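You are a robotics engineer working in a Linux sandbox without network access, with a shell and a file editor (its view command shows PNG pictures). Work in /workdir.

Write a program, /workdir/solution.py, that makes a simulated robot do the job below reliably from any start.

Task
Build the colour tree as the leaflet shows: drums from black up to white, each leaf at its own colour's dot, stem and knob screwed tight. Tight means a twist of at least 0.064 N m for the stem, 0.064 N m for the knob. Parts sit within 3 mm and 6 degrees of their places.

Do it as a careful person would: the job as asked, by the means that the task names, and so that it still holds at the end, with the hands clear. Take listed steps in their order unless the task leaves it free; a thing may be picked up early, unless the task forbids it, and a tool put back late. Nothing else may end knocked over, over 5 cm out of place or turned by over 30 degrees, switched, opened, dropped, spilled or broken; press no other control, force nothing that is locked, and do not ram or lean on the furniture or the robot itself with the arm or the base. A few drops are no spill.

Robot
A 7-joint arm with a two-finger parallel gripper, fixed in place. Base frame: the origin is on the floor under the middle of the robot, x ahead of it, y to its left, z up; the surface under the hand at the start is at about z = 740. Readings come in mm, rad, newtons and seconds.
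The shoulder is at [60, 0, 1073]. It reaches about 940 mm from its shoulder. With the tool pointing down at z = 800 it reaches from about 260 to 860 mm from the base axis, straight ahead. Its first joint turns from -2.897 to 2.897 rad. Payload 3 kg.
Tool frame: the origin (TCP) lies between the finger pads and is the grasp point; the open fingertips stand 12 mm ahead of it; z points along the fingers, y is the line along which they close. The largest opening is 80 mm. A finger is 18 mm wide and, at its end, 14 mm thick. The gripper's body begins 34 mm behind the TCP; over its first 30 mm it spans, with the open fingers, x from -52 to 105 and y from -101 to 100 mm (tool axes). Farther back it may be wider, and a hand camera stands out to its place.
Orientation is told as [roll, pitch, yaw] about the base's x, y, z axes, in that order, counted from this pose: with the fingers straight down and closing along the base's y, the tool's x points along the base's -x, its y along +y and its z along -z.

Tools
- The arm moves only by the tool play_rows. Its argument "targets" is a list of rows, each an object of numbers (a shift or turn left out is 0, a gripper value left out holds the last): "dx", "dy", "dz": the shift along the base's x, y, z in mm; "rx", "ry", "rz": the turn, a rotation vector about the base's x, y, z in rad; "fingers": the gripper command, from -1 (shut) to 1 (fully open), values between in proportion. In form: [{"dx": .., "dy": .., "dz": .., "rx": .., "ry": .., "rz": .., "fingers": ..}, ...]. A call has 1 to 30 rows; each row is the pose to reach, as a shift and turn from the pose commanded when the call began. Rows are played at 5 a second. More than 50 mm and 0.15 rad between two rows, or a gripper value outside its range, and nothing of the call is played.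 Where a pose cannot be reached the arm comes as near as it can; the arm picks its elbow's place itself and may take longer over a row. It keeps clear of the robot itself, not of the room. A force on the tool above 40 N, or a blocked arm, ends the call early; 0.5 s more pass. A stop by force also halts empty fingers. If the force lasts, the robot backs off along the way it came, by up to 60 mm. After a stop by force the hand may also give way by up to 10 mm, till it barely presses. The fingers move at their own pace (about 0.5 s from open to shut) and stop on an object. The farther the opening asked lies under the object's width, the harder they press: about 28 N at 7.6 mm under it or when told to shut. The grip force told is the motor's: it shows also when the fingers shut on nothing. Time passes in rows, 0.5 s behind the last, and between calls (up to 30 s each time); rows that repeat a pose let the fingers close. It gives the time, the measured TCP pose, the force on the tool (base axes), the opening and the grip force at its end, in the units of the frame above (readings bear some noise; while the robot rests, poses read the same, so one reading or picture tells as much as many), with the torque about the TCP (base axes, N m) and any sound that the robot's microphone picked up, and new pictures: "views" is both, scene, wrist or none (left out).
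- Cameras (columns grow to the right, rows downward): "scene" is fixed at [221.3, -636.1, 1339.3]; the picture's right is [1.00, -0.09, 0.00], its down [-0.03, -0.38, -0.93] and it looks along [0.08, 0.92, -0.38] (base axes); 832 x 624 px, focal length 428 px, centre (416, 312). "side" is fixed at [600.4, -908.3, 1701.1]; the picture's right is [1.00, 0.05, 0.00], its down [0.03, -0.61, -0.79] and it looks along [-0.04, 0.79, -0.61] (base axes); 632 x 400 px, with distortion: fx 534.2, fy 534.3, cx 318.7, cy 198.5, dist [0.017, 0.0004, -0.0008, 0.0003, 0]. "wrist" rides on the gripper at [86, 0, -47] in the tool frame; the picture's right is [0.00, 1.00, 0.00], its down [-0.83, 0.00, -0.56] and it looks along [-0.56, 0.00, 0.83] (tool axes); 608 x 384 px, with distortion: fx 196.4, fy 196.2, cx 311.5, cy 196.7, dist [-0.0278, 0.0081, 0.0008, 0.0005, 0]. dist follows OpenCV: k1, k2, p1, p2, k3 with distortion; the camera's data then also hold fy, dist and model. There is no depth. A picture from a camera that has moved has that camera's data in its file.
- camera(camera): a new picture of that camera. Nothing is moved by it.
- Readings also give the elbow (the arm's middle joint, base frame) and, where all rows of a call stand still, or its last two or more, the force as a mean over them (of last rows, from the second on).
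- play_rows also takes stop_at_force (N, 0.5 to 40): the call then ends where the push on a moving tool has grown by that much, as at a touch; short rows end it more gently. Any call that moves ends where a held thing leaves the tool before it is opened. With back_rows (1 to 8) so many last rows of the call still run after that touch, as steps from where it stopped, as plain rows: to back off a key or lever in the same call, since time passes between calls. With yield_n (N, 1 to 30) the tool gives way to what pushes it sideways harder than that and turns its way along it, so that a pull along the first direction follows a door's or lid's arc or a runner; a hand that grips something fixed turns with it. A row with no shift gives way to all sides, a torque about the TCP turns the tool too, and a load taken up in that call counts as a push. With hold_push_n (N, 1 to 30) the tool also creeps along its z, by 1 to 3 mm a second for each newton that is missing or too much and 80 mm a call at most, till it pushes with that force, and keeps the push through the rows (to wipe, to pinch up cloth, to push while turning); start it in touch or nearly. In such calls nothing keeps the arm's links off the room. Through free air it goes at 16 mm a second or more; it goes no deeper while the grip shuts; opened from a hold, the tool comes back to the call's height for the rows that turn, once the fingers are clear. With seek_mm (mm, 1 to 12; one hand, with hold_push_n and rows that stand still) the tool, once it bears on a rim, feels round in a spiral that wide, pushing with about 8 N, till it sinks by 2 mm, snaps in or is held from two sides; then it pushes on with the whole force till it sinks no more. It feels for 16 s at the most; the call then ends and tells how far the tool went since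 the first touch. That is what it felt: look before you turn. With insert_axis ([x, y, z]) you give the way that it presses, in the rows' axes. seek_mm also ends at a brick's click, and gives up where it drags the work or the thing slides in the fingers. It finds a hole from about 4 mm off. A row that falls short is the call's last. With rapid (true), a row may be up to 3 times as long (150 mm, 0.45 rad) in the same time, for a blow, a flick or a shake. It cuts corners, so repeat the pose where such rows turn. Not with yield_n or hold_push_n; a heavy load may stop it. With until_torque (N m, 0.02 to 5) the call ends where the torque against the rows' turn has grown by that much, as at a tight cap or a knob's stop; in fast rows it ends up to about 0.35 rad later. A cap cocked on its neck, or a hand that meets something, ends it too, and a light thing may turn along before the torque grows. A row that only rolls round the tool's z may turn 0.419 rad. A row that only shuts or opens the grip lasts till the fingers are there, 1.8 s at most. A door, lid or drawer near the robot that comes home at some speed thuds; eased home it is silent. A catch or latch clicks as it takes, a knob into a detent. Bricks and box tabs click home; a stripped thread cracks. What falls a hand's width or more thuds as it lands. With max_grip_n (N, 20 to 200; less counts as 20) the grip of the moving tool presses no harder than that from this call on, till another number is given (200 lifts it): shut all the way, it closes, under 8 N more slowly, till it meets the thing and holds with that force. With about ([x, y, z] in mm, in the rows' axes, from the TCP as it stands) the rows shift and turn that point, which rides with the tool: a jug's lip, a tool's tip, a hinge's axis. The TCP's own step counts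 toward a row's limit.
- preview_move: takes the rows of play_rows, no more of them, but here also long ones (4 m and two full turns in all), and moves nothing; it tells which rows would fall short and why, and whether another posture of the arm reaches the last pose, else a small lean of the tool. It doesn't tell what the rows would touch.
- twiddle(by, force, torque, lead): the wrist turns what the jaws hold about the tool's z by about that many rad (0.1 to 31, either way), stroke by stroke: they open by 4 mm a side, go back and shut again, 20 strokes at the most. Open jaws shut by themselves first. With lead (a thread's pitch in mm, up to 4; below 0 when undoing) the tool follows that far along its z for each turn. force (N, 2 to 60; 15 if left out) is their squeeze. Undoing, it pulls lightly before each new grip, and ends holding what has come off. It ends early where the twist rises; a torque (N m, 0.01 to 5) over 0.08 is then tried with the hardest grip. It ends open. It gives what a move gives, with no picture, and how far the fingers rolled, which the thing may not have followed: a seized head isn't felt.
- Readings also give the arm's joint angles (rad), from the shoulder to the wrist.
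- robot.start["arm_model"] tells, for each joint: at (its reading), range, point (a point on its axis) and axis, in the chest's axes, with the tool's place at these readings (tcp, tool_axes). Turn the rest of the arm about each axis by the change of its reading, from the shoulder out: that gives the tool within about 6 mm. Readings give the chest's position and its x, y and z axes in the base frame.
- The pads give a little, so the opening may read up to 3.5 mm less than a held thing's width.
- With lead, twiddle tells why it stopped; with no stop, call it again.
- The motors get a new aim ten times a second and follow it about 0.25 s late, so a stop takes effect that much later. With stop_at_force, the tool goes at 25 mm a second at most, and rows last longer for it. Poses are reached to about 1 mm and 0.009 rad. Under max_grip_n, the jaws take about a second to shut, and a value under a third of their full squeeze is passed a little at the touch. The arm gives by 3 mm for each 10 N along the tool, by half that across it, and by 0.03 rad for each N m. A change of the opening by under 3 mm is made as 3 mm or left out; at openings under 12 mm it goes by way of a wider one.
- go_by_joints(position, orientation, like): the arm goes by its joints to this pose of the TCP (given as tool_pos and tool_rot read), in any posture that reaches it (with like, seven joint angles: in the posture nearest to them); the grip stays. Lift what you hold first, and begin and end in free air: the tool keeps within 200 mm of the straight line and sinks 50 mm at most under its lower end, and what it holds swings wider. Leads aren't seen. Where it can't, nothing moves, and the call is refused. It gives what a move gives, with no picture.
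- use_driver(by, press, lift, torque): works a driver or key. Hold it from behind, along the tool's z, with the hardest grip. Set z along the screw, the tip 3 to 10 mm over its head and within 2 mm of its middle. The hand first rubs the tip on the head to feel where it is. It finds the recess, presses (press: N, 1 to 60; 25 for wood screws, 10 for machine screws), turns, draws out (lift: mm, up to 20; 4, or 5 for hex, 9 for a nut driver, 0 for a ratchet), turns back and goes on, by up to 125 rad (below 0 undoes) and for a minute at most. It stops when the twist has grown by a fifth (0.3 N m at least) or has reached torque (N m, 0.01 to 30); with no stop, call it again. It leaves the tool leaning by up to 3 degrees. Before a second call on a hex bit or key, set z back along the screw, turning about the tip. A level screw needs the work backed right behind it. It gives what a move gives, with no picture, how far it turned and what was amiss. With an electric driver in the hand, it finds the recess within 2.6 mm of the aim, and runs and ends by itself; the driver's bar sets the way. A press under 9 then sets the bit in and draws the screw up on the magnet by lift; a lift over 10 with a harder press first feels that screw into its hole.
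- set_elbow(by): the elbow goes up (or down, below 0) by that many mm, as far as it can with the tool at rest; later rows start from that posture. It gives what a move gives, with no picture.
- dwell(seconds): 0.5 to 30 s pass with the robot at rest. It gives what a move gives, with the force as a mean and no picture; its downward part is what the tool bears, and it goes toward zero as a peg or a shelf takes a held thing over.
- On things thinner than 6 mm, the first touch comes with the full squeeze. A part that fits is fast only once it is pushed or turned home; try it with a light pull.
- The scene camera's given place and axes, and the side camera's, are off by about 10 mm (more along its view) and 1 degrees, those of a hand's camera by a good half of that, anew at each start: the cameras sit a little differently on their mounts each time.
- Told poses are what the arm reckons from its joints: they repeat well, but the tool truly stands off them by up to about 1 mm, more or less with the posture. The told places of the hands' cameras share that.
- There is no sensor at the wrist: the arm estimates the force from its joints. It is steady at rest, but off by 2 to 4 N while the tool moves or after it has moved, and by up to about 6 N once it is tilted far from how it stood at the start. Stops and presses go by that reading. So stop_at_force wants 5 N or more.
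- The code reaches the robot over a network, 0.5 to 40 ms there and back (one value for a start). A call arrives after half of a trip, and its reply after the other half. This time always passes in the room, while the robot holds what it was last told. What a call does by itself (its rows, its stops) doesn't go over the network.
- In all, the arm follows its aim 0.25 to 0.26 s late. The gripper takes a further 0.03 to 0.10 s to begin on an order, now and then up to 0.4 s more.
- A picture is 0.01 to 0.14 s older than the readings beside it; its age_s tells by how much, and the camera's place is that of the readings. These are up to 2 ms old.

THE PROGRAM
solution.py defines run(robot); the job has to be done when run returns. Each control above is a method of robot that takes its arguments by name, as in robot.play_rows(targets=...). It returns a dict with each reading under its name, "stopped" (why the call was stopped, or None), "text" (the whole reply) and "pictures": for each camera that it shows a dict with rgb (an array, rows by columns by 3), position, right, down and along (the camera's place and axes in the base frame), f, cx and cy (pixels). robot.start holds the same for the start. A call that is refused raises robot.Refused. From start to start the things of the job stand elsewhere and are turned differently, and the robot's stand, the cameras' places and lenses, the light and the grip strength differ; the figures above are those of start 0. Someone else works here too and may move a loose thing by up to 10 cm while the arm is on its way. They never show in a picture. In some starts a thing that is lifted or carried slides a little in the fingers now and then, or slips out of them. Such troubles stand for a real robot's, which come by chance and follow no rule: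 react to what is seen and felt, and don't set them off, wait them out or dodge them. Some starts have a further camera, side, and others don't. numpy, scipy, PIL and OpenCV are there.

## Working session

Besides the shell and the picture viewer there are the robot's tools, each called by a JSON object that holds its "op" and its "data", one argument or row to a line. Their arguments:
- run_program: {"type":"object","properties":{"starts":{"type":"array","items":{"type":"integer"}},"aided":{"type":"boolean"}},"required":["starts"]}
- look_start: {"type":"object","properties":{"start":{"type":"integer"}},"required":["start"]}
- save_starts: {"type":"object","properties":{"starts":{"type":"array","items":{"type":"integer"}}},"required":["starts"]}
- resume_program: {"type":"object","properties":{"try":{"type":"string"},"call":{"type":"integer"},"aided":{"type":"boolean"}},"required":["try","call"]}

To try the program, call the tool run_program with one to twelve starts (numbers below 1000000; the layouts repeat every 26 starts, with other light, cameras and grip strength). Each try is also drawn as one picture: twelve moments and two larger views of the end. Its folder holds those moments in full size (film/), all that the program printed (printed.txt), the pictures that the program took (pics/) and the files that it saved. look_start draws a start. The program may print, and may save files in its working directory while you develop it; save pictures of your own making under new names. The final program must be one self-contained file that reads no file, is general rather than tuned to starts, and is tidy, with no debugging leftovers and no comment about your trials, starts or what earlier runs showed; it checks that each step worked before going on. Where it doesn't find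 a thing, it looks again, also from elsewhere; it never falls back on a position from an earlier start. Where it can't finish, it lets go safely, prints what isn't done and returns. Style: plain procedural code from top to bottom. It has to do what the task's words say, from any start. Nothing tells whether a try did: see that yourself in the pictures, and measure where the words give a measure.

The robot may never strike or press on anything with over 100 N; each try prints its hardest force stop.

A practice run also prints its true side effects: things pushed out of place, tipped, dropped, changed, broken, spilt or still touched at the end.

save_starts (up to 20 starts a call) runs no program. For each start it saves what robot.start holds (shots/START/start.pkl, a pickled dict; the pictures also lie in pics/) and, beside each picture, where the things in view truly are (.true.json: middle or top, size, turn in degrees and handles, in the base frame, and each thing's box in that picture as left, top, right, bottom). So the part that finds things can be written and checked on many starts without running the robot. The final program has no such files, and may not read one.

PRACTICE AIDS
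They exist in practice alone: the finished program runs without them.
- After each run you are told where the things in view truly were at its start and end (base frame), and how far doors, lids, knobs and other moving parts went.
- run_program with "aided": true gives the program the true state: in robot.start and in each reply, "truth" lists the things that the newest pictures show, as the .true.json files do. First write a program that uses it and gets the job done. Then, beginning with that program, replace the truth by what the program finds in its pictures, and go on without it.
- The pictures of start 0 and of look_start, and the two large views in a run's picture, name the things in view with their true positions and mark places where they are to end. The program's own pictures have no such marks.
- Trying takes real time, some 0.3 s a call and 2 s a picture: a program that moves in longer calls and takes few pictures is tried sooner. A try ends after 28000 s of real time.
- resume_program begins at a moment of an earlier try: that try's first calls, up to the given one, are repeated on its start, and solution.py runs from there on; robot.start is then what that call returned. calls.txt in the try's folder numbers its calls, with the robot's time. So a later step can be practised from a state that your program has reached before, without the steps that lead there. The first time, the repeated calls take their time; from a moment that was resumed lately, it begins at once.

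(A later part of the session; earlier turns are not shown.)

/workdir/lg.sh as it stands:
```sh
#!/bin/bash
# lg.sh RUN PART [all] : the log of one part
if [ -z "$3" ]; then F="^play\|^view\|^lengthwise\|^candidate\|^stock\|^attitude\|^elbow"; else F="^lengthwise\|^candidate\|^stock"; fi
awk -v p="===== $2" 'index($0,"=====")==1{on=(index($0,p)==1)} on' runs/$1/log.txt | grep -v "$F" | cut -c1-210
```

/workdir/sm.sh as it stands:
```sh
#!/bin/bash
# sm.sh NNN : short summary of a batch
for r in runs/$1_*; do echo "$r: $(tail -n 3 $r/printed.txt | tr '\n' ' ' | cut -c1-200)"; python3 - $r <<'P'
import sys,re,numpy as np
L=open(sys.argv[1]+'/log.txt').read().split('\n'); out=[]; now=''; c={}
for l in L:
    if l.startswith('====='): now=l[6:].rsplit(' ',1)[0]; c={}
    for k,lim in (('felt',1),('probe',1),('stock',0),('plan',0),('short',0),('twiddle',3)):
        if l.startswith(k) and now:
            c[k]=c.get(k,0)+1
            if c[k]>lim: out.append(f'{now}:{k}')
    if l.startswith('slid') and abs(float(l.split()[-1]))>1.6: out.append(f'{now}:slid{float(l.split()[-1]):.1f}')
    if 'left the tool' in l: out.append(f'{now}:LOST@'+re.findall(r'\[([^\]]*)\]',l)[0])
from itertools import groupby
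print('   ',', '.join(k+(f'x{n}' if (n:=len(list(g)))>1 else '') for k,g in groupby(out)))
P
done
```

{"op": "run_program", "data": {
  "starts": [19,21,30,17,29,57,60,62,63,66,68,75],
  "aided": true
}}

```text
start 19: the program ran to its end; ended at 1014 s after 472 calls; force stops 0; side effects: none; picture: runs/025_start19/film.png
truly, at the start (base frame, mm): red colour leaf middle [810.0, 177.0, 813.0], turned -96.0 degrees; orange colour leaf middle [467.0, 566.0, 813.0], turned -120.0 degrees; yellow colour leaf middle [885.0, 170.0, 813.0], turned -95.0 degrees; lime colour leaf middle [565.0, 508.0, 813.0], turned -120.0 degrees; green colour leaf middle [434.0, 585.0, 813.0], turned -120.0 degrees; teal colour leaf middle [848.0, 182.0, 813.0], turned -96.0 degrees; light blue colour leaf middle [532.0, 528.0, 813.0], turned -120.0 degrees; dark blue colour leaf middle [923.0, 166.0, 813.0], turned -96.0 degrees; purple colour leaf middle [772.0, 181.0, 813.0], turned -96.0 degrees; pink colour leaf middle [499.0, 547.0, 813.0], turned -120.0 degrees; black drum middle [770.0, -3.0, 752.0], turned -149.0 degrees; dark grey drum middle [386.0, 285.0, 752.0], turned 155.0 degrees; mid grey drum middle [356.0, 424.0, 752.0], turned 19.0 degrees; pale grey drum middle [686.0, 103.0, 752.0], turned -172.0 degrees; white drum middle [472.0, 347.0, 752.0], turned 62.0 degrees; crown disc middle [873.0, -16.0, 747.0], turned -143.0 degrees
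truly, at the end (base frame, mm): red colour leaf middle [770.0, 165.0, 813.0], turned -145.0 degrees; orange colour leaf middle [467.0, 566.0, 813.0], turned -120.0 degrees; yellow colour leaf middle [814.0, 104.0, 813.0], turned -145.0 degrees; lime colour leaf middle [687.0, 246.0, 817.0], turned -27.0 degrees; green colour leaf middle [694.0, 286.0, 817.0], turned 9.0 degrees; teal colour leaf middle [667.0, 318.0, 817.0], turned 45.0 degrees; light blue colour leaf middle [640.0, 340.0, 817.0], turned 81.0 degrees; dark blue colour leaf middle [600.0, 334.0, 817.0], turned 117.0 degrees; purple colour leaf middle [752.0, 179.0, 831.0], turned -145.0 degrees; pink colour leaf middle [499.0, 547.0, 813.0], turned -120.0 degrees; black drum middle [630.0, 275.0, 776.0], turned -124.0 degrees; dark grey drum middle [629.0, 275.0, 800.0], turned 138.0 degrees; mid grey drum middle [629.0, 276.0, 824.0], turned -16.0 degrees; pale grey drum middle [629.0, 276.0, 848.0], turned -157.0 degrees; white drum middle [629.0, 276.0, 872.0], turned 48.0 degrees; crown disc middle [873.0, -16.0, 747.0], turned -143.0 degrees
Stopped: the purple leaf could not be picked up.
Not done: purple, yellow, pink, red, orange, crown, knob

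start 21: the program ran to its end; ended at 978 s after 475 calls; force stops 0; side effects: none; picture: runs/025_start21/film.png
truly, at the start (base frame, mm): red colour leaf middle [703.0, 232.0, 813.0], turned -102.0 degrees; orange colour leaf middle [385.0, 607.0, 813.0], turned -100.0 degrees; yellow colour leaf middle [777.0, 216.0, 813.0], turned -102.0 degrees; lime colour leaf middle [497.0, 587.0, 813.0], turned -100.0 degrees; green colour leaf middle [348.0, 614.0, 813.0], turned -100.0 degrees; teal colour leaf middle [742.0, 232.0, 813.0], turned -102.0 degrees; light blue colour leaf middle [460.0, 594.0, 813.0], turned -100.0 degrees; dark blue colour leaf middle [815.0, 208.0, 813.0], turned -102.0 degrees; purple colour leaf middle [666.0, 240.0, 813.0], turned -102.0 degrees; pink colour leaf middle [423.0, 600.0, 813.0], turned -100.0 degrees; black drum middle [605.0, 42.0, 752.0], turned -111.0 degrees; dark grey drum middle [267.0, 487.0, 752.0], turned -6.0 degrees; mid grey drum middle [166.0, 534.0, 752.0], turned -28.0 degrees; pale grey drum middle [514.0, 172.0, 752.0], turned 9.0 degrees; white drum middle [296.0, 414.0, 752.0], turned 137.0 degrees; crown disc middle [926.0, 100.0, 747.0], turned 123.0 degrees
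truly, at the end (base frame, mm): red colour leaf middle [565.0, 115.0, 742.0], turned -1.0 degrees; orange colour leaf middle [385.0, 607.0, 813.0], turned -100.0 degrees; yellow colour leaf middle [550.0, 323.0, 817.0], turned -63.0 degrees; lime colour leaf middle [580.0, 352.0, 817.0], turned -27.0 degrees; green colour leaf middle [587.0, 391.0, 817.0], turned 9.0 degrees; teal colour leaf middle [563.0, 421.0, 817.0], turned 45.0 degrees; light blue colour leaf middle [536.0, 446.0, 817.0], turned 81.0 degrees; dark blue colour leaf middle [493.0, 440.0, 817.0], turned 117.0 degrees; purple colour leaf middle [464.0, 412.0, 817.0], turned 153.0 degrees; pink colour leaf middle [458.0, 372.0, 817.0], turned -171.0 degrees; black drum middle [522.0, 382.0, 776.0], turned -88.0 degrees; dark grey drum middle [522.0, 382.0, 800.0], turned -52.0 degrees; mid grey drum middle [522.0, 382.0, 824.0], turned -67.0 degrees; pale grey drum middle [522.0, 381.0, 848.0], turned 28.0 degrees; white drum middle [522.0, 381.0, 872.0], turned 116.0 degrees; crown disc middle [926.0, 100.0, 747.0], turned 123.0 degrees
Stopped: the red leaf could not be picked up.
Not done: red, orange, crown, knob

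start 30: the program ran to its end; ended at 1091 s after 465 calls; force stops 0; side effects: none; picture: runs/025_start30/film.png
truly, at the start (base frame, mm): red colour leaf middle [703.0, 142.0, 813.0], turned -118.0 degrees; orange colour leaf middle [355.0, 472.0, 813.0], turned -141.0 degrees; yellow colour leaf middle [770.0, 107.0, 813.0], turned -117.0 degrees; lime colour leaf middle [427.0, 384.0, 813.0], turned -141.0 degrees; green colour leaf middle [331.0, 502.0, 813.0], turned -141.0 degrees; teal colour leaf middle [741.0, 132.0, 813.0], turned -118.0 degrees; light blue colour leaf middle [403.0, 413.0, 813.0], turned -141.0 degrees; dark blue colour leaf middle [804.0, 89.0, 813.0], turned -118.0 degrees; purple colour leaf middle [669.0, 159.0, 813.0], turned -118.0 degrees; pink colour leaf middle [379.0, 443.0, 813.0], turned -141.0 degrees; black drum middle [550.0, -26.0, 752.0], turned -173.0 degrees; dark grey drum middle [290.0, 326.0, 752.0], turned -131.0 degrees; mid grey drum middle [225.0, 350.0, 752.0], turned -33.0 degrees; pale grey drum middle [474.0, 28.0, 752.0], turned -138.0 degrees; white drum middle [317.0, 178.0, 752.0], turned 76.0 degrees; crown disc middle [681.0, -156.0, 747.0], turned -158.0 degrees
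truly, at the end (base frame, mm): red colour leaf middle [474.0, 195.0, 817.0], turned -136.0 degrees; orange colour leaf middle [510.0, 176.0, 817.0], turned -100.0 degrees; yellow colour leaf middle [553.0, 183.0, 817.0], turned -64.0 degrees; lime colour leaf middle [580.0, 212.0, 817.0], turned -28.0 degrees; green colour leaf middle [586.0, 252.0, 817.0], turned 8.0 degrees; teal colour leaf middle [562.0, 279.0, 817.0], turned 44.0 degrees; light blue colour leaf middle [530.0, 305.0, 817.0], turned 80.0 degrees; dark blue colour leaf middle [491.0, 297.0, 817.0], turned 116.0 degrees; purple colour leaf middle [465.0, 274.0, 817.0], turned 152.0 degrees; pink colour leaf middle [457.0, 231.0, 817.0], turned -172.0 degrees; black drum middle [521.0, 240.0, 776.0], turned -112.0 degrees; dark grey drum middle [522.0, 240.0, 800.0], turned -112.0 degrees; mid grey drum middle [522.0, 240.0, 824.0], turned -69.0 degrees; pale grey drum middle [521.0, 241.0, 848.0], turned -101.0 degrees; white drum middle [521.0, 240.0, 871.0], turned 68.0 degrees; crown disc middle [521.0, 241.0, 890.0], turned -116.0 degrees
The colour tree is built.

start 17: the program ran to its end; ended at 1075 s after 510 calls; force stops 0; side effects: none; picture: runs/025_start17/film.png
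truly, at the start (base frame, mm): red colour leaf middle [809.0, 52.0, 813.0], turned -105.0 degrees; orange colour leaf middle [410.0, 376.0, 813.0], turned -139.0 degrees; yellow colour leaf middle [882.0, 32.0, 813.0], turned -105.0 degrees; lime colour leaf middle [485.0, 291.0, 813.0], turned -139.0 degrees; green colour leaf middle [385.0, 405.0, 813.0], turned -139.0 degrees; teal colour leaf middle [848.0, 50.0, 813.0], turned -105.0 degrees; light blue colour leaf middle [460.0, 319.0, 813.0], turned -139.0 degrees; dark blue colour leaf middle [919.0, 22.0, 813.0], turned -105.0 degrees; purple colour leaf middle [772.0, 62.0, 813.0], turned -105.0 degrees; pink colour leaf middle [435.0, 348.0, 813.0], turned -139.0 degrees; black drum middle [621.0, -144.0, 752.0], turned 5.0 degrees; dark grey drum middle [410.0, 132.0, 752.0], turned -177.0 degrees; mid grey drum middle [215.0, 408.0, 752.0], turned 110.0 degrees; pale grey drum middle [558.0, -35.0, 752.0], turned 66.0 degrees; white drum middle [371.0, 220.0, 752.0], turned -102.0 degrees; crown disc middle [690.0, -35.0, 747.0], turned 126.0 degrees
truly, at the end (base frame, mm): red colour leaf middle [545.0, 126.0, 817.0], turned -135.0 degrees; orange colour leaf middle [580.0, 106.0, 817.0], turned -99.0 degrees; yellow colour leaf middle [624.0, 114.0, 817.0], turned -63.0 degrees; lime colour leaf middle [649.0, 138.0, 817.0], turned -27.0 degrees; green colour leaf middle [656.0, 180.0, 817.0], turned 9.0 degrees; teal colour leaf middle [634.0, 207.0, 817.0], turned 45.0 degrees; light blue colour leaf middle [603.0, 234.0, 817.0], turned 81.0 degrees; dark blue colour leaf middle [561.0, 225.0, 817.0], turned 117.0 degrees; purple colour leaf middle [536.0, 199.0, 817.0], turned 153.0 degrees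; pink colour leaf middle [529.0, 162.0, 817.0], turned -171.0 degrees; black drum middle [593.0, 170.0, 776.0], turned 37.0 degrees; dark grey drum middle [592.0, 169.0, 800.0], turned -178.0 degrees; mid grey drum middle [593.0, 170.0, 824.0], turned 58.0 degrees; pale grey drum middle [593.0, 170.0, 848.0], turned 86.0 degrees; white drum middle [593.0, 169.0, 871.0], turned -120.0 degrees; crown disc middle [593.0, 170.0, 890.0], turned 131.0 degrees
The colour tree is built.

start 29: the program ran to its end; ended at 1067 s after 474 calls; force stops 0; side effects: none; picture: runs/025_start29/film.png
truly, at the start (base frame, mm): red colour leaf middle [738.0, 218.0, 813.0], turned -168.0 degrees; orange colour leaf middle [325.0, 528.0, 813.0], turned -145.0 degrees; yellow colour leaf middle [754.0, 143.0, 813.0], turned -168.0 degrees; lime colour leaf middle [390.0, 434.0, 813.0], turned -145.0 degrees; green colour leaf middle [303.0, 559.0, 813.0], turned -145.0 degrees; teal colour leaf middle [754.0, 182.0, 813.0], turned -168.0 degrees; light blue colour leaf middle [368.0, 465.0, 813.0], turned -145.0 degrees; dark blue colour leaf middle [761.0, 106.0, 813.0], turned -168.0 degrees; purple colour leaf middle [731.0, 255.0, 813.0], turned -168.0 degrees; pink colour leaf middle [347.0, 496.0, 813.0], turned -145.0 degrees; black drum middle [680.0, 56.0, 752.0], turned 91.0 degrees; dark grey drum middle [360.0, 264.0, 752.0], turned -29.0 degrees; mid grey drum middle [132.0, 454.0, 752.0], turned 118.0 degrees; pale grey drum middle [549.0, 35.0, 752.0], turned -178.0 degrees; white drum middle [296.0, 375.0, 752.0], turned -100.0 degrees; crown disc middle [782.0, -124.0, 747.0], turned 23.0 degrees
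truly, at the end (base frame, mm): red colour leaf middle [475.0, 267.0, 817.0], turned -135.0 degrees; orange colour leaf middle [516.0, 246.0, 817.0], turned -99.0 degrees; yellow colour leaf middle [553.0, 253.0, 817.0], turned -63.0 degrees; lime colour leaf middle [582.0, 284.0, 817.0], turned -27.0 degrees; green colour leaf middle [588.0, 321.0, 817.0], turned 9.0 degrees; teal colour leaf middle [564.0, 350.0, 817.0], turned 45.0 degrees; light blue colour leaf middle [534.0, 375.0, 817.0], turned 81.0 degrees; dark blue colour leaf middle [494.0, 369.0, 817.0], turned 117.0 degrees; purple colour leaf middle [466.0, 341.0, 817.0], turned 153.0 degrees; pink colour leaf middle [459.0, 304.0, 817.0], turned -171.0 degrees; black drum middle [524.0, 311.0, 776.0], turned 135.0 degrees; dark grey drum middle [524.0, 310.0, 800.0], turned -36.0 degrees; mid grey drum middle [524.0, 311.0, 824.0], turned 71.0 degrees; pale grey drum middle [524.0, 310.0, 848.0], turned -163.0 degrees; white drum middle [524.0, 311.0, 871.0], turned -110.0 degrees; crown disc middle [524.0, 311.0, 890.0], turned 48.0 degrees
The colour tree is built.

start 57: the program ran to its end; ended at 1021 s after 443 calls; force stops 0; side effects: none; picture: runs/025_start57/film.png
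truly, at the start (base frame, mm): red colour leaf middle [731.0, 231.0, 813.0], turned -162.0 degrees; orange colour leaf middle [407.0, 591.0, 813.0], turned -160.0 degrees; yellow colour leaf middle [754.0, 159.0, 813.0], turned -162.0 degrees; lime colour leaf middle [447.0, 484.0, 813.0], turned -160.0 degrees; green colour leaf middle [394.0, 626.0, 813.0], turned -160.0 degrees; teal colour leaf middle [750.0, 197.0, 813.0], turned -162.0 degrees; light blue colour leaf middle [434.0, 520.0, 813.0], turned -160.0 degrees; dark blue colour leaf middle [765.0, 122.0, 813.0], turned -162.0 degrees; purple colour leaf middle [719.0, 267.0, 813.0], turned -162.0 degrees; pink colour leaf middle [421.0, 555.0, 813.0], turned -160.0 degrees; black drum middle [626.0, 60.0, 752.0], turned 68.0 degrees; dark grey drum middle [394.0, 257.0, 752.0], turned -56.0 degrees; mid grey drum middle [185.0, 457.0, 752.0], turned -148.0 degrees; pale grey drum middle [489.0, 159.0, 752.0], turned -176.0 degrees; white drum middle [316.0, 384.0, 752.0], turned -127.0 degrees; crown disc middle [705.0, -39.0, 747.0], turned 4.0 degrees
truly, at the end (base frame, mm): red colour leaf middle [514.0, 298.0, 817.0], turned -135.0 degrees; orange colour leaf middle [546.0, 282.0, 817.0], turned -99.0 degrees; yellow colour leaf middle [588.0, 288.0, 817.0], turned -63.0 degrees; lime colour leaf middle [615.0, 314.0, 817.0], turned -27.0 degrees; green colour leaf middle [622.0, 356.0, 817.0], turned 9.0 degrees; teal colour leaf middle [601.0, 384.0, 817.0], turned 45.0 degrees; light blue colour leaf middle [572.0, 410.0, 817.0], turned 81.0 degrees; dark blue colour leaf middle [532.0, 406.0, 817.0], turned 117.0 degrees; purple colour leaf middle [500.0, 376.0, 817.0], turned 153.0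 degrees; pink colour leaf middle [494.0, 339.0, 817.0], turned -171.0 degrees; black drum middle [559.0, 346.0, 776.0], turned 112.0 degrees; dark grey drum middle [558.0, 347.0, 800.0], turned -43.0 degrees; mid grey drum middle [558.0, 346.0, 824.0], turned 174.0 degrees; pale grey drum middle [558.0, 346.0, 848.0], turned -161.0 degrees; white drum middle [558.0, 346.0, 871.0], turned -150.0 degrees; crown disc middle [558.0, 346.0, 890.0], turned 72.0 degrees
The colour tree is built.

start 60: the program ran to its end; ended at 1008 s after 398 calls; force stops 0; side effects: none; picture: runs/025_start60/film.png
truly, at the start (base frame, mm): red colour leaf middle [830.0, 170.0, 813.0], turned -150.0 degrees; orange colour leaf middle [482.0, 554.0, 813.0], turned -132.0 degrees; yellow colour leaf middle [868.0, 105.0, 813.0], turned -150.0 degrees; lime colour leaf middle [567.0, 477.0, 813.0], turned -132.0 degrees; green colour leaf middle [454.0, 579.0, 813.0], turned -132.0 degrees; teal colour leaf middle [857.0, 142.0, 813.0], turned -150.0 degrees; light blue colour leaf middle [539.0, 503.0, 813.0], turned -132.0 degrees; dark blue colour leaf middle [887.0, 72.0, 813.0], turned -150.0 degrees; purple colour leaf middle [811.0, 203.0, 813.0], turned -150.0 degrees; pink colour leaf middle [511.0, 528.0, 813.0], turned -132.0 degrees; black drum middle [731.0, 68.0, 752.0], turned 55.0 degrees; dark grey drum middle [440.0, 300.0, 752.0], turned 58.0 degrees; mid grey drum middle [480.0, 371.0, 752.0], turned 108.0 degrees; pale grey drum middle [604.0, 133.0, 752.0], turned 170.0 degrees; white drum middle [380.0, 465.0, 752.0], turned -73.0 degrees; crown disc middle [801.0, -60.0, 747.0], turned -159.0 degrees
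truly, at the end (base frame, mm): red colour leaf middle [831.0, 171.0, 813.0], turned -150.0 degrees; orange colour leaf middle [482.0, 554.0, 813.0], turned -132.0 degrees; yellow colour leaf middle [868.0, 105.0, 813.0], turned -150.0 degrees; lime colour leaf middle [567.0, 477.0, 813.0], turned -132.0 degrees; green colour leaf middle [454.0, 579.0, 813.0], turned -132.0 degrees; teal colour leaf middle [856.0, 142.0, 813.0], turned -150.0 degrees; light blue colour leaf middle [676.0, 374.0, 817.0], turned 80.0 degrees; dark blue colour leaf middle [887.0, 72.0, 813.0], turned -150.0 degrees; purple colour leaf middle [738.0, 162.0, 778.0], turned 30.0 degrees; pink colour leaf middle [511.0, 528.0, 813.0], turned -132.0 degrees; black drum middle [664.0, 310.0, 776.0], turned 98.0 degrees; dark grey drum middle [665.0, 310.0, 800.0], turned 52.0 degrees; mid grey drum middle [665.0, 310.0, 824.0], turned 89.0 degrees; pale grey drum middle [664.0, 309.0, 848.0], turned -177.0 degrees; white drum middle [664.0, 310.0, 872.0], turned -87.0 degrees; crown disc middle [801.0, -60.0, 747.0], turned -159.0 degrees
Stopped: the teal leaf could not be picked up.
Not done: teal, green, dark blue, lime, purple, yellow, pink, red, orange, crown, knob

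start 62: the program ran to its end; ended at 1083 s after 473 calls; force stops 0; side effects: none; picture: runs/025_start62/film.png
truly, at the start (base frame, mm): red colour leaf middle [670.0, 143.0, 813.0], turned -152.0 degrees; orange colour leaf middle [326.0, 532.0, 813.0], turned -149.0 degrees; yellow colour leaf middle [706.0, 76.0, 813.0], turned -152.0 degrees; lime colour leaf middle [386.0, 435.0, 813.0], turned -149.0 degrees; green colour leaf middle [307.0, 565.0, 813.0], turned -149.0 degrees; teal colour leaf middle [695.0, 113.0, 813.0], turned -152.0 degrees; light blue colour leaf middle [366.0, 468.0, 813.0], turned -149.0 degrees; dark blue colour leaf middle [724.0, 42.0, 813.0], turned -152.0 degrees; purple colour leaf middle [652.0, 176.0, 813.0], turned -152.0 degrees; pink colour leaf middle [346.0, 500.0, 813.0], turned -149.0 degrees; black drum middle [531.0, -28.0, 752.0], turned 43.0 degrees; dark grey drum middle [300.0, 234.0, 752.0], turned -101.0 degrees; mid grey drum middle [237.0, 397.0, 752.0], turned 48.0 degrees; pale grey drum middle [462.0, 16.0, 752.0], turned 70.0 degrees; white drum middle [320.0, 326.0, 752.0], turned -103.0 degrees; crown disc middle [859.0, 30.0, 747.0], turned -64.0 degrees
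truly, at the end (base frame, mm): red colour leaf middle [440.0, 229.0, 817.0], turned -135.0 degrees; orange colour leaf middle [476.0, 211.0, 817.0], turned -99.0 degrees; yellow colour leaf middle [519.0, 218.0, 817.0], turned -63.0 degrees; lime colour leaf middle [544.0, 245.0, 817.0], turned -27.0 degrees; green colour leaf middle [551.0, 285.0, 817.0], turned 9.0 degrees; teal colour leaf middle [526.0, 315.0, 817.0], turned 45.0 degrees; light blue colour leaf middle [496.0, 338.0, 817.0], turned 81.0 degrees; dark blue colour leaf middle [457.0, 333.0, 817.0], turned 117.0 degrees; purple colour leaf middle [428.0, 305.0, 817.0], turned 153.0 degrees; pink colour leaf middle [422.0, 265.0, 817.0], turned -171.0 degrees; black drum middle [486.0, 275.0, 776.0], turned 81.0 degrees; dark grey drum middle [486.0, 275.0, 800.0], turned -127.0 degrees; mid grey drum middle [486.0, 275.0, 824.0], turned 26.0 degrees; pale grey drum middle [487.0, 275.0, 848.0], turned 96.0 degrees; white drum middle [487.0, 275.0, 871.0], turned -120.0 degrees; crown disc middle [486.0, 275.0, 890.0], turned 25.0 degrees
The colour tree is built.

start 63: the program ran to its end; ended at 1102 s after 481 calls; force stops 0; side effects: none; picture: runs/025_start63/film.png
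truly, at the start (base frame, mm): red colour leaf middle [749.0, 168.0, 813.0], turned -147.0 degrees; orange colour leaf middle [382.0, 585.0, 813.0], turned -140.0 degrees; yellow colour leaf middle [790.0, 104.0, 813.0], turned -147.0 degrees; lime colour leaf middle [456.0, 498.0, 813.0], turned -140.0 degrees; green colour leaf middle [358.0, 613.0, 813.0], turned -140.0 degrees; teal colour leaf middle [777.0, 141.0, 813.0], turned -147.0 degrees; light blue colour leaf middle [432.0, 527.0, 813.0], turned -140.0 degrees; dark blue colour leaf middle [811.0, 72.0, 813.0], turned -147.0 degrees; purple colour leaf middle [728.0, 200.0, 813.0], turned -147.0 degrees; pink colour leaf middle [407.0, 556.0, 813.0], turned -140.0 degrees; black drum middle [588.0, -44.0, 752.0], turned 8.0 degrees; dark grey drum middle [364.0, 201.0, 752.0], turned -2.0 degrees; mid grey drum middle [143.0, 477.0, 752.0], turned -32.0 degrees; pale grey drum middle [483.0, 148.0, 752.0], turned 129.0 degrees; white drum middle [273.0, 419.0, 752.0], turned 86.0 degrees; crown disc middle [569.0, 88.0, 747.0], turned 37.0 degrees
truly, at the end (base frame, mm): red colour leaf middle [475.0, 267.0, 817.0], turned -136.0 degrees; orange colour leaf middle [508.0, 249.0, 817.0], turned -100.0 degrees; yellow colour leaf middle [553.0, 255.0, 817.0], turned -64.0 degrees; lime colour leaf middle [580.0, 284.0, 817.0], turned -28.0 degrees; green colour leaf middle [585.0, 324.0, 817.0], turned 8.0 degrees; teal colour leaf middle [562.0, 351.0, 817.0], turned 44.0 degrees; light blue colour leaf middle [530.0, 376.0, 817.0], turned 80.0 degrees; dark blue colour leaf middle [493.0, 370.0, 817.0], turned 116.0 degrees; purple colour leaf middle [465.0, 342.0, 817.0], turned 152.0 degrees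; pink colour leaf middle [457.0, 305.0, 817.0], turned -172.0 degrees; black drum middle [521.0, 311.0, 776.0], turned 16.0 degrees; dark grey drum middle [522.0, 312.0, 800.0], turned 13.0 degrees; mid grey drum middle [522.0, 312.0, 824.0], turned -78.0 degrees; pale grey drum middle [521.0, 312.0, 848.0], turned 145.0 degrees; white drum middle [521.0, 312.0, 871.0], turned 78.0 degrees; crown disc middle [521.0, 312.0, 890.0], turned 78.0 degrees
The colour tree is built.

start 66: the program ran to its end; ended at 1042 s after 467 calls; force stops 0; side effects: none; picture: runs/025_start66/film.png
truly, at the start (base frame, mm): red colour leaf middle [765.0, 102.0, 813.0], turned -166.0 degrees; orange colour leaf middle [316.0, 432.0, 813.0], turned -108.0 degrees; yellow colour leaf middle [783.0, 28.0, 813.0], turned -166.0 degrees; lime colour leaf middle [424.0, 396.0, 813.0], turned -108.0 degrees; green colour leaf middle [280.0, 444.0, 813.0], turned -108.0 degrees; teal colour leaf middle [782.0, 67.0, 813.0], turned -166.0 degrees; light blue colour leaf middle [388.0, 408.0, 813.0], turned -108.0 degrees; dark blue colour leaf middle [792.0, -9.0, 813.0], turned -166.0 degrees; purple colour leaf middle [756.0, 139.0, 813.0], turned -166.0 degrees; pink colour leaf middle [352.0, 420.0, 813.0], turned -108.0 degrees; black drum middle [565.0, -49.0, 752.0], turned 136.0 degrees; dark grey drum middle [335.0, 257.0, 752.0], turned -37.0 degrees; mid grey drum middle [162.0, 424.0, 752.0], turned 113.0 degrees; pale grey drum middle [607.0, 46.0, 752.0], turned 142.0 degrees; white drum middle [252.0, 314.0, 752.0], turned 23.0 degrees; crown disc middle [675.0, -135.0, 747.0], turned 82.0 degrees
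truly, at the end (base frame, mm): red colour leaf middle [477.0, 194.0, 817.0], turned -135.0 degrees; orange colour leaf middle [513.0, 176.0, 817.0], turned -99.0 degrees; yellow colour leaf middle [550.0, 181.0, 817.0], turned -63.0 degrees; lime colour leaf middle [581.0, 211.0, 817.0], turned -27.0 degrees; green colour leaf middle [587.0, 250.0, 817.0], turned 9.0 degrees; teal colour leaf middle [563.0, 280.0, 817.0], turned 44.0 degrees; light blue colour leaf middle [534.0, 304.0, 817.0], turned 81.0 degrees; dark blue colour leaf middle [494.0, 298.0, 817.0], turned 116.0 degrees; purple colour leaf middle [466.0, 270.0, 817.0], turned 153.0 degrees; pink colour leaf middle [459.0, 230.0, 817.0], turned -172.0 degrees; black drum middle [523.0, 241.0, 776.0], turned -160.0 degrees; dark grey drum middle [523.0, 240.0, 800.0], turned -52.0 degrees; mid grey drum middle [523.0, 240.0, 824.0], turned 45.0 degrees; pale grey drum middle [523.0, 240.0, 848.0], turned 165.0 degrees; white drum middle [523.0, 240.0, 871.0], turned -9.0 degrees; crown disc middle [523.0, 240.0, 890.0], turned 107.0 degrees
The colour tree is built.

start 68: the program ran to its end; ended at 1094 s after 479 calls; force stops 0; side effects: none; picture: runs/025_start68/film.png
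truly, at the start (base frame, mm): red colour leaf middle [624.0, 195.0, 813.0], turned -131.0 degrees; orange colour leaf middle [328.0, 628.0, 813.0], turned -140.0 degrees; yellow colour leaf middle [682.0, 145.0, 813.0], turned -131.0 degrees; lime colour leaf middle [401.0, 541.0, 813.0], turned -140.0 degrees; green colour leaf middle [303.0, 657.0, 813.0], turned -140.0 degrees; teal colour leaf middle [659.0, 176.0, 813.0], turned -131.0 degrees; light blue colour leaf middle [376.0, 570.0, 813.0], turned -140.0 degrees; dark blue colour leaf middle [711.0, 120.0, 813.0], turned -131.0 degrees; purple colour leaf middle [595.0, 219.0, 813.0], turned -131.0 degrees; pink colour leaf middle [352.0, 599.0, 813.0], turned -140.0 degrees; black drum middle [542.0, 107.0, 752.0], turned 50.0 degrees; dark grey drum middle [239.0, 328.0, 752.0], turned -173.0 degrees; mid grey drum middle [251.0, 422.0, 752.0], turned -176.0 degrees; pale grey drum middle [480.0, 80.0, 752.0], turned 137.0 degrees; white drum middle [151.0, 415.0, 752.0], turned 78.0 degrees; crown disc middle [382.0, 188.0, 747.0], turned -157.0 degrees
truly, at the end (base frame, mm): red colour leaf middle [439.0, 303.0, 817.0], turned -135.0 degrees; orange colour leaf middle [474.0, 283.0, 817.0], turned -99.0 degrees; yellow colour leaf middle [519.0, 290.0, 817.0], turned -63.0 degrees; lime colour leaf middle [544.0, 315.0, 817.0], turned -27.0 degrees; green colour leaf middle [552.0, 354.0, 817.0], turned 9.0 degrees; teal colour leaf middle [529.0, 385.0, 817.0], turned 45.0 degrees; light blue colour leaf middle [500.0, 411.0, 817.0], turned 81.0 degrees; dark blue colour leaf middle [461.0, 406.0, 817.0], turned 117.0 degrees; purple colour leaf middle [431.0, 379.0, 817.0], turned 153.0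 degrees; pink colour leaf middle [423.0, 340.0, 817.0], turned -171.0 degrees; black drum middle [488.0, 347.0, 776.0], turned 74.0 degrees; dark grey drum middle [488.0, 347.0, 800.0], turned -151.0 degrees; mid grey drum middle [488.0, 347.0, 824.0], turned 157.0 degrees; pale grey drum middle [487.0, 347.0, 848.0], turned 27.0 degrees; white drum middle [487.0, 347.0, 871.0], turned 99.0 degrees; crown disc middle [488.0, 347.0, 890.0], turned 153.0 degrees
The colour tree is built.

start 75: the program ran to its end; ended at 1148 s after 528 calls; force stops 0; side effects: none; picture: runs/025_start75/film.png
truly, at the start (base frame, mm): red colour leaf middle [800.0, 225.0, 813.0], turned -115.0 degrees; orange colour leaf middle [422.0, 583.0, 813.0], turned -119.0 degrees; yellow colour leaf middle [869.0, 193.0, 813.0], turned -115.0 degrees; lime colour leaf middle [521.0, 527.0, 813.0], turned -119.0 degrees; green colour leaf middle [389.0, 602.0, 813.0], turned -119.0 degrees; teal colour leaf middle [838.0, 217.0, 813.0], turned -115.0 degrees; light blue colour leaf middle [488.0, 546.0, 813.0], turned -119.0 degrees; dark blue colour leaf middle [903.0, 177.0, 813.0], turned -115.0 degrees; purple colour leaf middle [765.0, 241.0, 813.0], turned -115.0 degrees; pink colour leaf middle [455.0, 565.0, 813.0], turned -119.0 degrees; black drum middle [696.0, 23.0, 752.0], turned -147.0 degrees; dark grey drum middle [380.0, 265.0, 752.0], turned 45.0 degrees; mid grey drum middle [329.0, 422.0, 752.0], turned -158.0 degrees; pale grey drum middle [622.0, 85.0, 752.0], turned 81.0 degrees; white drum middle [252.0, 456.0, 752.0], turned 40.0 degrees; crown disc middle [755.0, -47.0, 747.0], turned 15.0 degrees
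truly, at the end (base frame, mm): red colour leaf middle [548.0, 265.0, 817.0], turned -135.0 degrees; orange colour leaf middle [584.0, 247.0, 817.0], turned -99.0 degrees; yellow colour leaf middle [624.0, 253.0, 817.0], turned -63.0 degrees; lime colour leaf middle [654.0, 284.0, 817.0], turned -27.0 degrees; green colour leaf middle [659.0, 319.0, 817.0], turned 9.0 degrees; teal colour leaf middle [634.0, 351.0, 817.0], turned 45.0 degrees; light blue colour leaf middle [608.0, 375.0, 817.0], turned 81.0 degrees; dark blue colour leaf middle [565.0, 369.0, 817.0], turned 117.0 degrees; purple colour leaf middle [536.0, 341.0, 817.0], turned 153.0 degrees; pink colour leaf middle [530.0, 301.0, 817.0], turned -171.0 degrees; black drum middle [594.0, 311.0, 776.0], turned -120.0 degrees; dark grey drum middle [594.0, 311.0, 800.0], turned 52.0 degrees; mid grey drum middle [594.0, 311.0, 824.0], turned 174.0 degrees; pale grey drum middle [595.0, 311.0, 848.0], turned 102.0 degrees; white drum middle [595.0, 311.0, 871.0], turned 3.0 degrees; crown disc middle [594.0, 312.0, 890.0], turned 34.0 degrees
The colour tree is built.
```

```bash
cd /workdir && ./sm.sh 025; ./lg.sh 025_start19 purple all | cut -c1-170 | head -24; echo; ./lg.sh 025_start60 teal all | cut -c1-170 | head -50; echo;  ./lg.sh 025_start21 red all | cut -c1-170 | head -18
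```

```text
runs/025_start17: The colour tree is built. 
    mid grey drum:felt, teal:plan, green:slid17.4, red:plan
runs/025_start19: Stopped: the purple leaf could not be picked up. Not done: purple, yellow, pink, red, orange, crown, knob 
    mid grey drum:stock, teal:plan, purple:LOST@747.8 197.8 958.5, purple:stockx5
runs/025_start21: Stopped: the red leaf could not be picked up. Not done: red, orange, crown, knob 
    pale grey drum:felt, red:LOST@705.2 237.  978.5, red:stockx5
runs/025_start29: The colour tree is built. 
    crown:LOST@ 781.3 -124.5  954.1, crown:stock
runs/025_start30: The colour tree is built. 
    pale grey drum:stock, dark blue:slid15.1, crown:felt
runs/025_start57: The colour tree is built. 
    
runs/025_start60: Stopped: the teal leaf could not be picked up. Not done: teal, green, dark blue, lime, purple, yellow, pink, red, orange, crown, knob 
    black drum:LOST@730.6  68.  925.5, black drum:stock, black drum:LOST@723.  154.6 964.5, black drum:stock, white drum:felt, teal:stockx6
runs/025_start62: The colour tree is built. 
    light blue:slid25.9, crown:LOST@859.   30.3 783.4, crown:stock
runs/025_start63: The colour tree is built. 
    white drum:LOST@272.2 420.1 953.8, white drum:stock, purple:LOST@733.4 203.5 891.8
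runs/025_start66: The colour tree is built. 
    stem:felt, mid grey drum:felt, yellow:probe
runs/025_start68: The colour tree is built. 
    stem:felt, black drum:felt, dark grey drum:felt, pale grey drum:LOST@481.3  80.6 947.6, pale grey drum:stock, white drum:felt
runs/025_start75: The colour tree is built. 
    teal:plan, red:plan
===== purple 701.5
play [748.9 196.7 954.5] [0.583 0.005 0.002] err [ 0.5  0.1 -0.5] F [1.2, 1.6, 0.1] 13.4  t 705.4 q3 -0.274
play [748.3 196.6 915.2] [ 0.59   0.    -0.002] err [-0.1  0.   0.2] F [1.5, -0.2, -0.2] 29.6  t 706.5 q3 -0.26
view 59
true purple [743.0, 193.0, 813.0] [ 31.9   0.2 168.7] tilt 1 yaw -146.0 [746.0, 879.0]
leaf purple [777.654 219.379  -2.526] [-1.572  2.317 -6.254] 0.44 purple
play [748.  197.9 896.2] [ 0.616  0.    -0.004] err [ 0.557 -0.119  0.2  ] F [1.4, 0.2, -0.7] 17.5  t 707.4 q3 -0.248
play [747.9 197.8 864.3] [ 0.616  0.    -0.002] err [ 0.457 -0.219  0.3  ] F [1.5, 0.9, -0.3] 17.5  t 709.7 q3 -0.262
play [747.8 197.7 892.1] [ 0.616  0.    -0.002] err [ 0.357 -0.319  0.1  ] F [0.6, 1.0, -0.4] 3.6  t 712.1 q3 -0.267
play [747.8 197.8 958.5] [ 0.616  0.    -0.004] err [  0.    0.1 -53.6] F [1.3, 0.7, -0.4] 0.0 stopped in row 4: the held thing left the tool; the commande t 713.3 q3 -0.
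play [746.9 197.7 955.3] [ 0.616  0.    -0.002] err [-0.543 -0.319  0.3  ] F [0.8, 0.5, -0.4] 0.0  t 714.0 q3 -0.276
play [747.2 198.3 915.3] [ 0.616  0.    -0.002] err [-0.243  0.281  0.3  ] F [0.9, 0.9, -1.0] 29.9  t 715.2 q3 -0.26
view 60
true purple [752.0, 179.0, 831.0] [ 32.7 -18.4 150.8] tilt 21 yaw -145.0 [768.0, 894.0]
leaf purple [785.401 221.579  -2.514] [7.746 2.2   0.012] 0.217 orange
play [ 747.6  198.  1074.7] [ 0.616 -0.002 -0.002] err [ 0.4 -0.3 -0.3] F [0.7, -0.5, -0.5] 29.9  t 716.6 q3 -0.265
play [ 455.3  192.2 1074.5] [0.454 0.121 0.003] err [-0.834  0.685 -0.5  ] F [1.2, 1.2, 0.3] 29.9  t 718.7 q3 -0.222
play [ 456.4  190.9 1075.2] [0.445 0.122 0.003] err [ 0.266 -0.615  0.2  ] F [-0.2, 0.5, -0.8] 79.6  t 719.8 q3 -0.222
view 61
true purple [752.0, 179.0, 831.0] [-264.  -138.6  276.6] tilt 21 yaw -145.0 [768.0, 894.0]
play [ 315.4  358.4 1074.7] [ 0.953  0.115 -0.003] err [-0.423  0.413 -0.3  ] F [1.6, 0.6, 0.8] 79.6  t 721.5 q3 0.038
play [ 316.7  358.2 1074.8] [0.953 0.121 0.005] err [ 0.877  0.213 -0.2  ] F [2.6, 0.6, 0.8] 79.6  t 722.6 q3 0.035
view 62
true purple [752.0, 179.0, 831.0] [-109.2 -459.8  293.4] tilt 21 yaw -145.0 [768.0, 894.0]

===== teal 579.3
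play [815.  206.9 954.8] [0.508 0.002 0.   ] err [ 0.664 -0.065 -0.2  ] F [1.5, -0.9, -0.1] 13.8  t 584.9 q3 -0.386
play [814.9 206.6 973.1] [0.508 0.002 0.   ] err [-0.1   -0.3   -0.421] F [2.7, -1.1, -0.9] 13.8  t 586.3 q3 -0.384
elbow [ 0.466  0.97  -0.386  0.92   0.326  1.302 -0.358] [ 0.291  0.925 -0.045  0.902  0.035  1.316 -0.251] [814.4 207.1 973.2] [ 0.508  0.002 -0.004] 588.4
play [814.6 206.7 915.4] [ 0.508 -0.005  0.002] err [ 0.264 -0.265  0.4  ] F [-0.7, -0.2, -0.3] 29.7  t 590.7 q3 -0.038
view 58
true teal [856.0, 142.0, 813.0] [ 29.8 -76.9 168.8] tilt 0 yaw -150.0 [746.0, 879.0]
leaf purple [838.363 227.176  -2.525] [-8.3    2.213 -6.174] 0.204 orange
play [ 793.8  200.8 1075.1] [ 0.508 -0.005  0.002] err [ 0.418 -0.088  0.1  ] F [2.1, -2.0, 0.6] 29.7  t 593.8 q3 -0.035
play [ 451.1  200.2 1074.8] [0.475 0.117 0.005] err [-0.438 -0.544 -0.2  ] F [2.4, 0.8, -0.6] 29.7  t 596.3 q3 0.058
play [ 451.4  200.7 1074.5] [ 0.475  0.128 -0.   ] err [-0.138 -0.044 -0.5  ] F [2.0, 0.0, -1.4] 80.0  t 597.4 q3 0.061
view 59
true teal [856.0, 142.0, 813.0] [-329.6 -237.2  283.4] tilt 0 yaw -150.0 [746.0, 879.0]
play [ 308.7  363.3 1075.2] [0.97 0.12 0.  ] err [ 1.335 -0.583  0.2  ] F [0.2, -1.1, -0.6] 80.0  t 599.7 q3 0.302
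elbow [ 0.649 -0.267  0.302  2.316  0.08   1.204 -0.068] [ 0.941 -0.253  0.028  2.316  0.007  1.201 -0.005] [ 308.8  363.4 1075.2] [0.97 0.12 0.  ] 601.6
play [ 307.8  363.9 1075.2] [0.97 0.12 0.  ] err [0.435 0.017 0.2  ] F [-0.2, -2.7, 0.3] 80.0  t 602.7 q3 0.03
view 60
true teal [856.0, 142.0, 813.0] [-123.3 -577.6  311.6] tilt 0 yaw -150.0 [746.0, 879.0]
play [ 135.5  514.7 1075.4] [ 1.424  0.124 -0.005] err [-0.683  0.311  0.4  ] F [0.6, -1.3, 0.4] 80.0  t 604.5 q3 0.284
play [ 136.2  514.4 1075. ] [1.422 0.122 0.   ] err [0.017 0.011 0.   ] F [0.3, -1.3, 0.0] 80.0  t 605.6 q3 0.284
view 61
true teal [856.0, 142.0, 813.0] [ 261.7 -767.1  358.4] tilt 0 yaw -150.0 [746.0, 879.0]
play [ 375.8  613.  1075.6] [ 1.098  0.119 -0.002] err [-1.012  0.031  0.6  ] F [1.3, 0.3, -2.1] 80.0  t 608.1 q3 0.099
play [ 376.7  612.5 1074.4] [ 1.098  0.119 -0.002] err [-0.112 -0.469 -0.6  ] F [1.2, 0.2, -1.6] 80.0  t 610.2 q3 0.098
view 62
true teal [856.0, 142.0, 813.0] [ 202.2 -640.4  351.2] tilt 0 yaw -150.0 [746.0, 879.0]
play [ 553.2  482.4 1074.4] [0.772 0.119 0.004] err [-0.348  0.207 -0.6  ] F [0.0, -1.8, -2.0] 80.0  t 612.6 q3 -0.01
play [ 554.4  482.  1075.6] [0.772 0.119 0.004] err [ 0.852 -0.193  0.6  ] F [-0.5, -2.4, -2.6] 80.0  t 614.7 q3 -0.01
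view 63
true teal [856.0, 142.0, 813.0] [  23.7 -455.1  327.9] tilt 0 yaw -150.0 [746.0, 879.0]
play [ 740.   119.  1074.7] [0.171 0.115 0.002] err [ 0.39  -0.293 -0.3  ] F [-0.3, -1.6, -0.9] 80.0  t 617.6 q3 -0.264
play [ 739.4  119.4 1074.4] [0.173 0.115 0.   ] err [-0.21   0.107 -0.6  ] F [-0.4, -1.4, -0.6] 80.0  t 618.9 q3 -0.264
view 64
true teal [856.0, 142.0, 813.0] [-114.     2.2  312.5] tilt 0 yaw -150.0 [746.0, 879.0]
play [ 742.9 -100.8 1075.3] [-0.147  0.122  0.001] err [ 0.265 -0.255  0.3  ] F [2.1, -1.0, -2.4] 80.0  t 620.6 q3 -0.361
play [ 742.9 -100.7 1085.4] [-0.145  0.121  0.   ] err [ 0.     0.1   -0.261] F [2.2, -0.9, -1.0] 80.0  t 621.5 q3 -0.361
elbow [ 0.106  0.574 -0.361  1.251  0.187  1.471 -0.098] [-0.141  0.55  -0.005  1.225  0.     1.489  0.   ] [ 743.  -100.6 1085.5] [-0.144  0.124 -0.003] 622.9
play [ 742.9 -100.5 1075.4] [-0.143  0.121  0.007] err [0.265 0.045 0.4  ] F [1.6, -0.7, 0.9] 80.0  t 624.2 q3 -0.003
view 65
true teal [856.0, 142.0, 813.0] [-74.5 254.4 319.4] tilt 0 yaw -150.0 [746.0, 879.0]
play [ 569.5 -231.7 1074.2] [-0.426  0.114  0.005] err [-0.395 -0.169 -0.8  ] F [0.6, -1.2, -0.4] 80.0  t 626.0 q3 -0.138
play [ 569.6 -231.5 1074.5] [-0.424  0.114  0.003] err [-0.295  0.031 -0.5  ] F [0.6, -1.3, -0.6] 80.0  t 627.1 q3 -0.138
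view 66
true teal [856.0, 142.0, 813.0] [-102.4  457.5  315.5] tilt 0 yaw -150.0 [746.0, 879.0]
play [ 500.2  -11.5 1075.1] [-0.033  0.121 -0.005] err [0.351 0.044 0.1  ] F [0.8, -1.2, -1.0] 80.0  t 629.6 q3 0.059
play [ 500.1  -12.  1075. ] [-0.026  0.118  0.   ] err [ 0.251 -0.456  0.   ] F [1.0, -0.9, -0.4] 80.0  t 631.5 q3 0.056
view 67
true teal [856.0, 142.0, 813.0] [-346.2  163.2  285.3] tilt 0 yaw -150.0 [746.0, 879.0]
leaf purple [0.   0.   0.   0.11]
play [726.3 152.1 955.9] [ 3.667  0.003 -0.002] err [ 0.174 -0.446  0.9  ] F [1.4, -1.2, -0.5] 80.0  t 660.4 q3 0.325

===== red 697.1
play [704.1 235.6 954.6] [ 1.346 -0.002  0.002] err [-0.18  -0.212 -0.4  ] F [-0.3, 0.2, 0.0] 13.4  t 699.7 q3 -0.058
play [704.3 235.4 914.9] [1.342 0.    0.002] err [ 0.02  -0.412 -0.1  ] F [-1.0, 0.6, 0.6] 29.4  t 700.8 q3 -0.086
view 50
true red [703.0, 232.0, 813.0] [ 29.1   0.3 168.4] tilt 0 yaw -102.0 [746.0, 879.0]
leaf red [712.29  273.163  -1.785] [-0.377  1.314 -6.268] 0.398 red
play [704.2 236.9 895.6] [1.351 0.    0.002] err [-0.233 -0.107 -0.4  ] F [-0.6, -0.2, 0.2] 17.4  t 702.2 q3 -0.08
play [704.4 237.5 864.1] [1.351 0.    0.002] err [-0.033  0.493  0.1  ] F [-0.9, -0.3, 0.7] 17.4  t 704.6 q3 -0.073
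play [705.1 237.  891.7] [ 1.356  0.    -0.003] err [ 0.667 -0.007 -0.3  ] F [-0.8, -0.1, -2.1] 3.4  t 707.1 q3 -0.073
play [705.2 237.  978.5] [ 1.356  0.    -0.003] err [  0.1   0.  -33.2] F [-0.6, -0.8, -0.5] 0.0 stopped in row 5: the held thing left the tool; the commande t 708.4 q3 -
play [704.7 236.2 955.7] [ 1.356  0.    -0.003] err [ 0.267 -0.807  0.7  ] F [-0.3, -0.5, -0.4] 0.0  t 709.1 q3 -0.065
play [704.4 236.8 915.2] [ 1.356 -0.002 -0.003] err [-0.033 -0.207  0.2  ] F [-0.5, -0.3, 0.4] 30.0  t 710.3 q3 -0.058
view 51
true red [565.0, 115.0, 742.0] [174.6 110.8 239.1] tilt 90 yaw -1.0 [740.0, 744.0]
leaf red [706.649 269.427  -1.758] [-5.641 -3.736  0.026] 0.203 orange
play [ 704.   236.7 1074.8] [ 1.356 -0.002 -0.003] err [-0.4 -0.1 -0.2] F [-1.0, -0.1, -0.8] 30.0  t 711.8 q3 -0.047
play [ 400.1  279.2 1074.8] [ 0.688  0.122 -0.002] err [ 0.125 -0.115 -0.2  ] F [-0.5, -0.3, -1.0] 30.0  t 713.9 q3 0.103
play [ 400.   279.4 1074.9] [ 0.689  0.122 -0.   ] err [ 0.025  0.085 -0.1  ] F [-0.2, -0.9, -0.6] 80.1  t 715.0 q3 0.103
```

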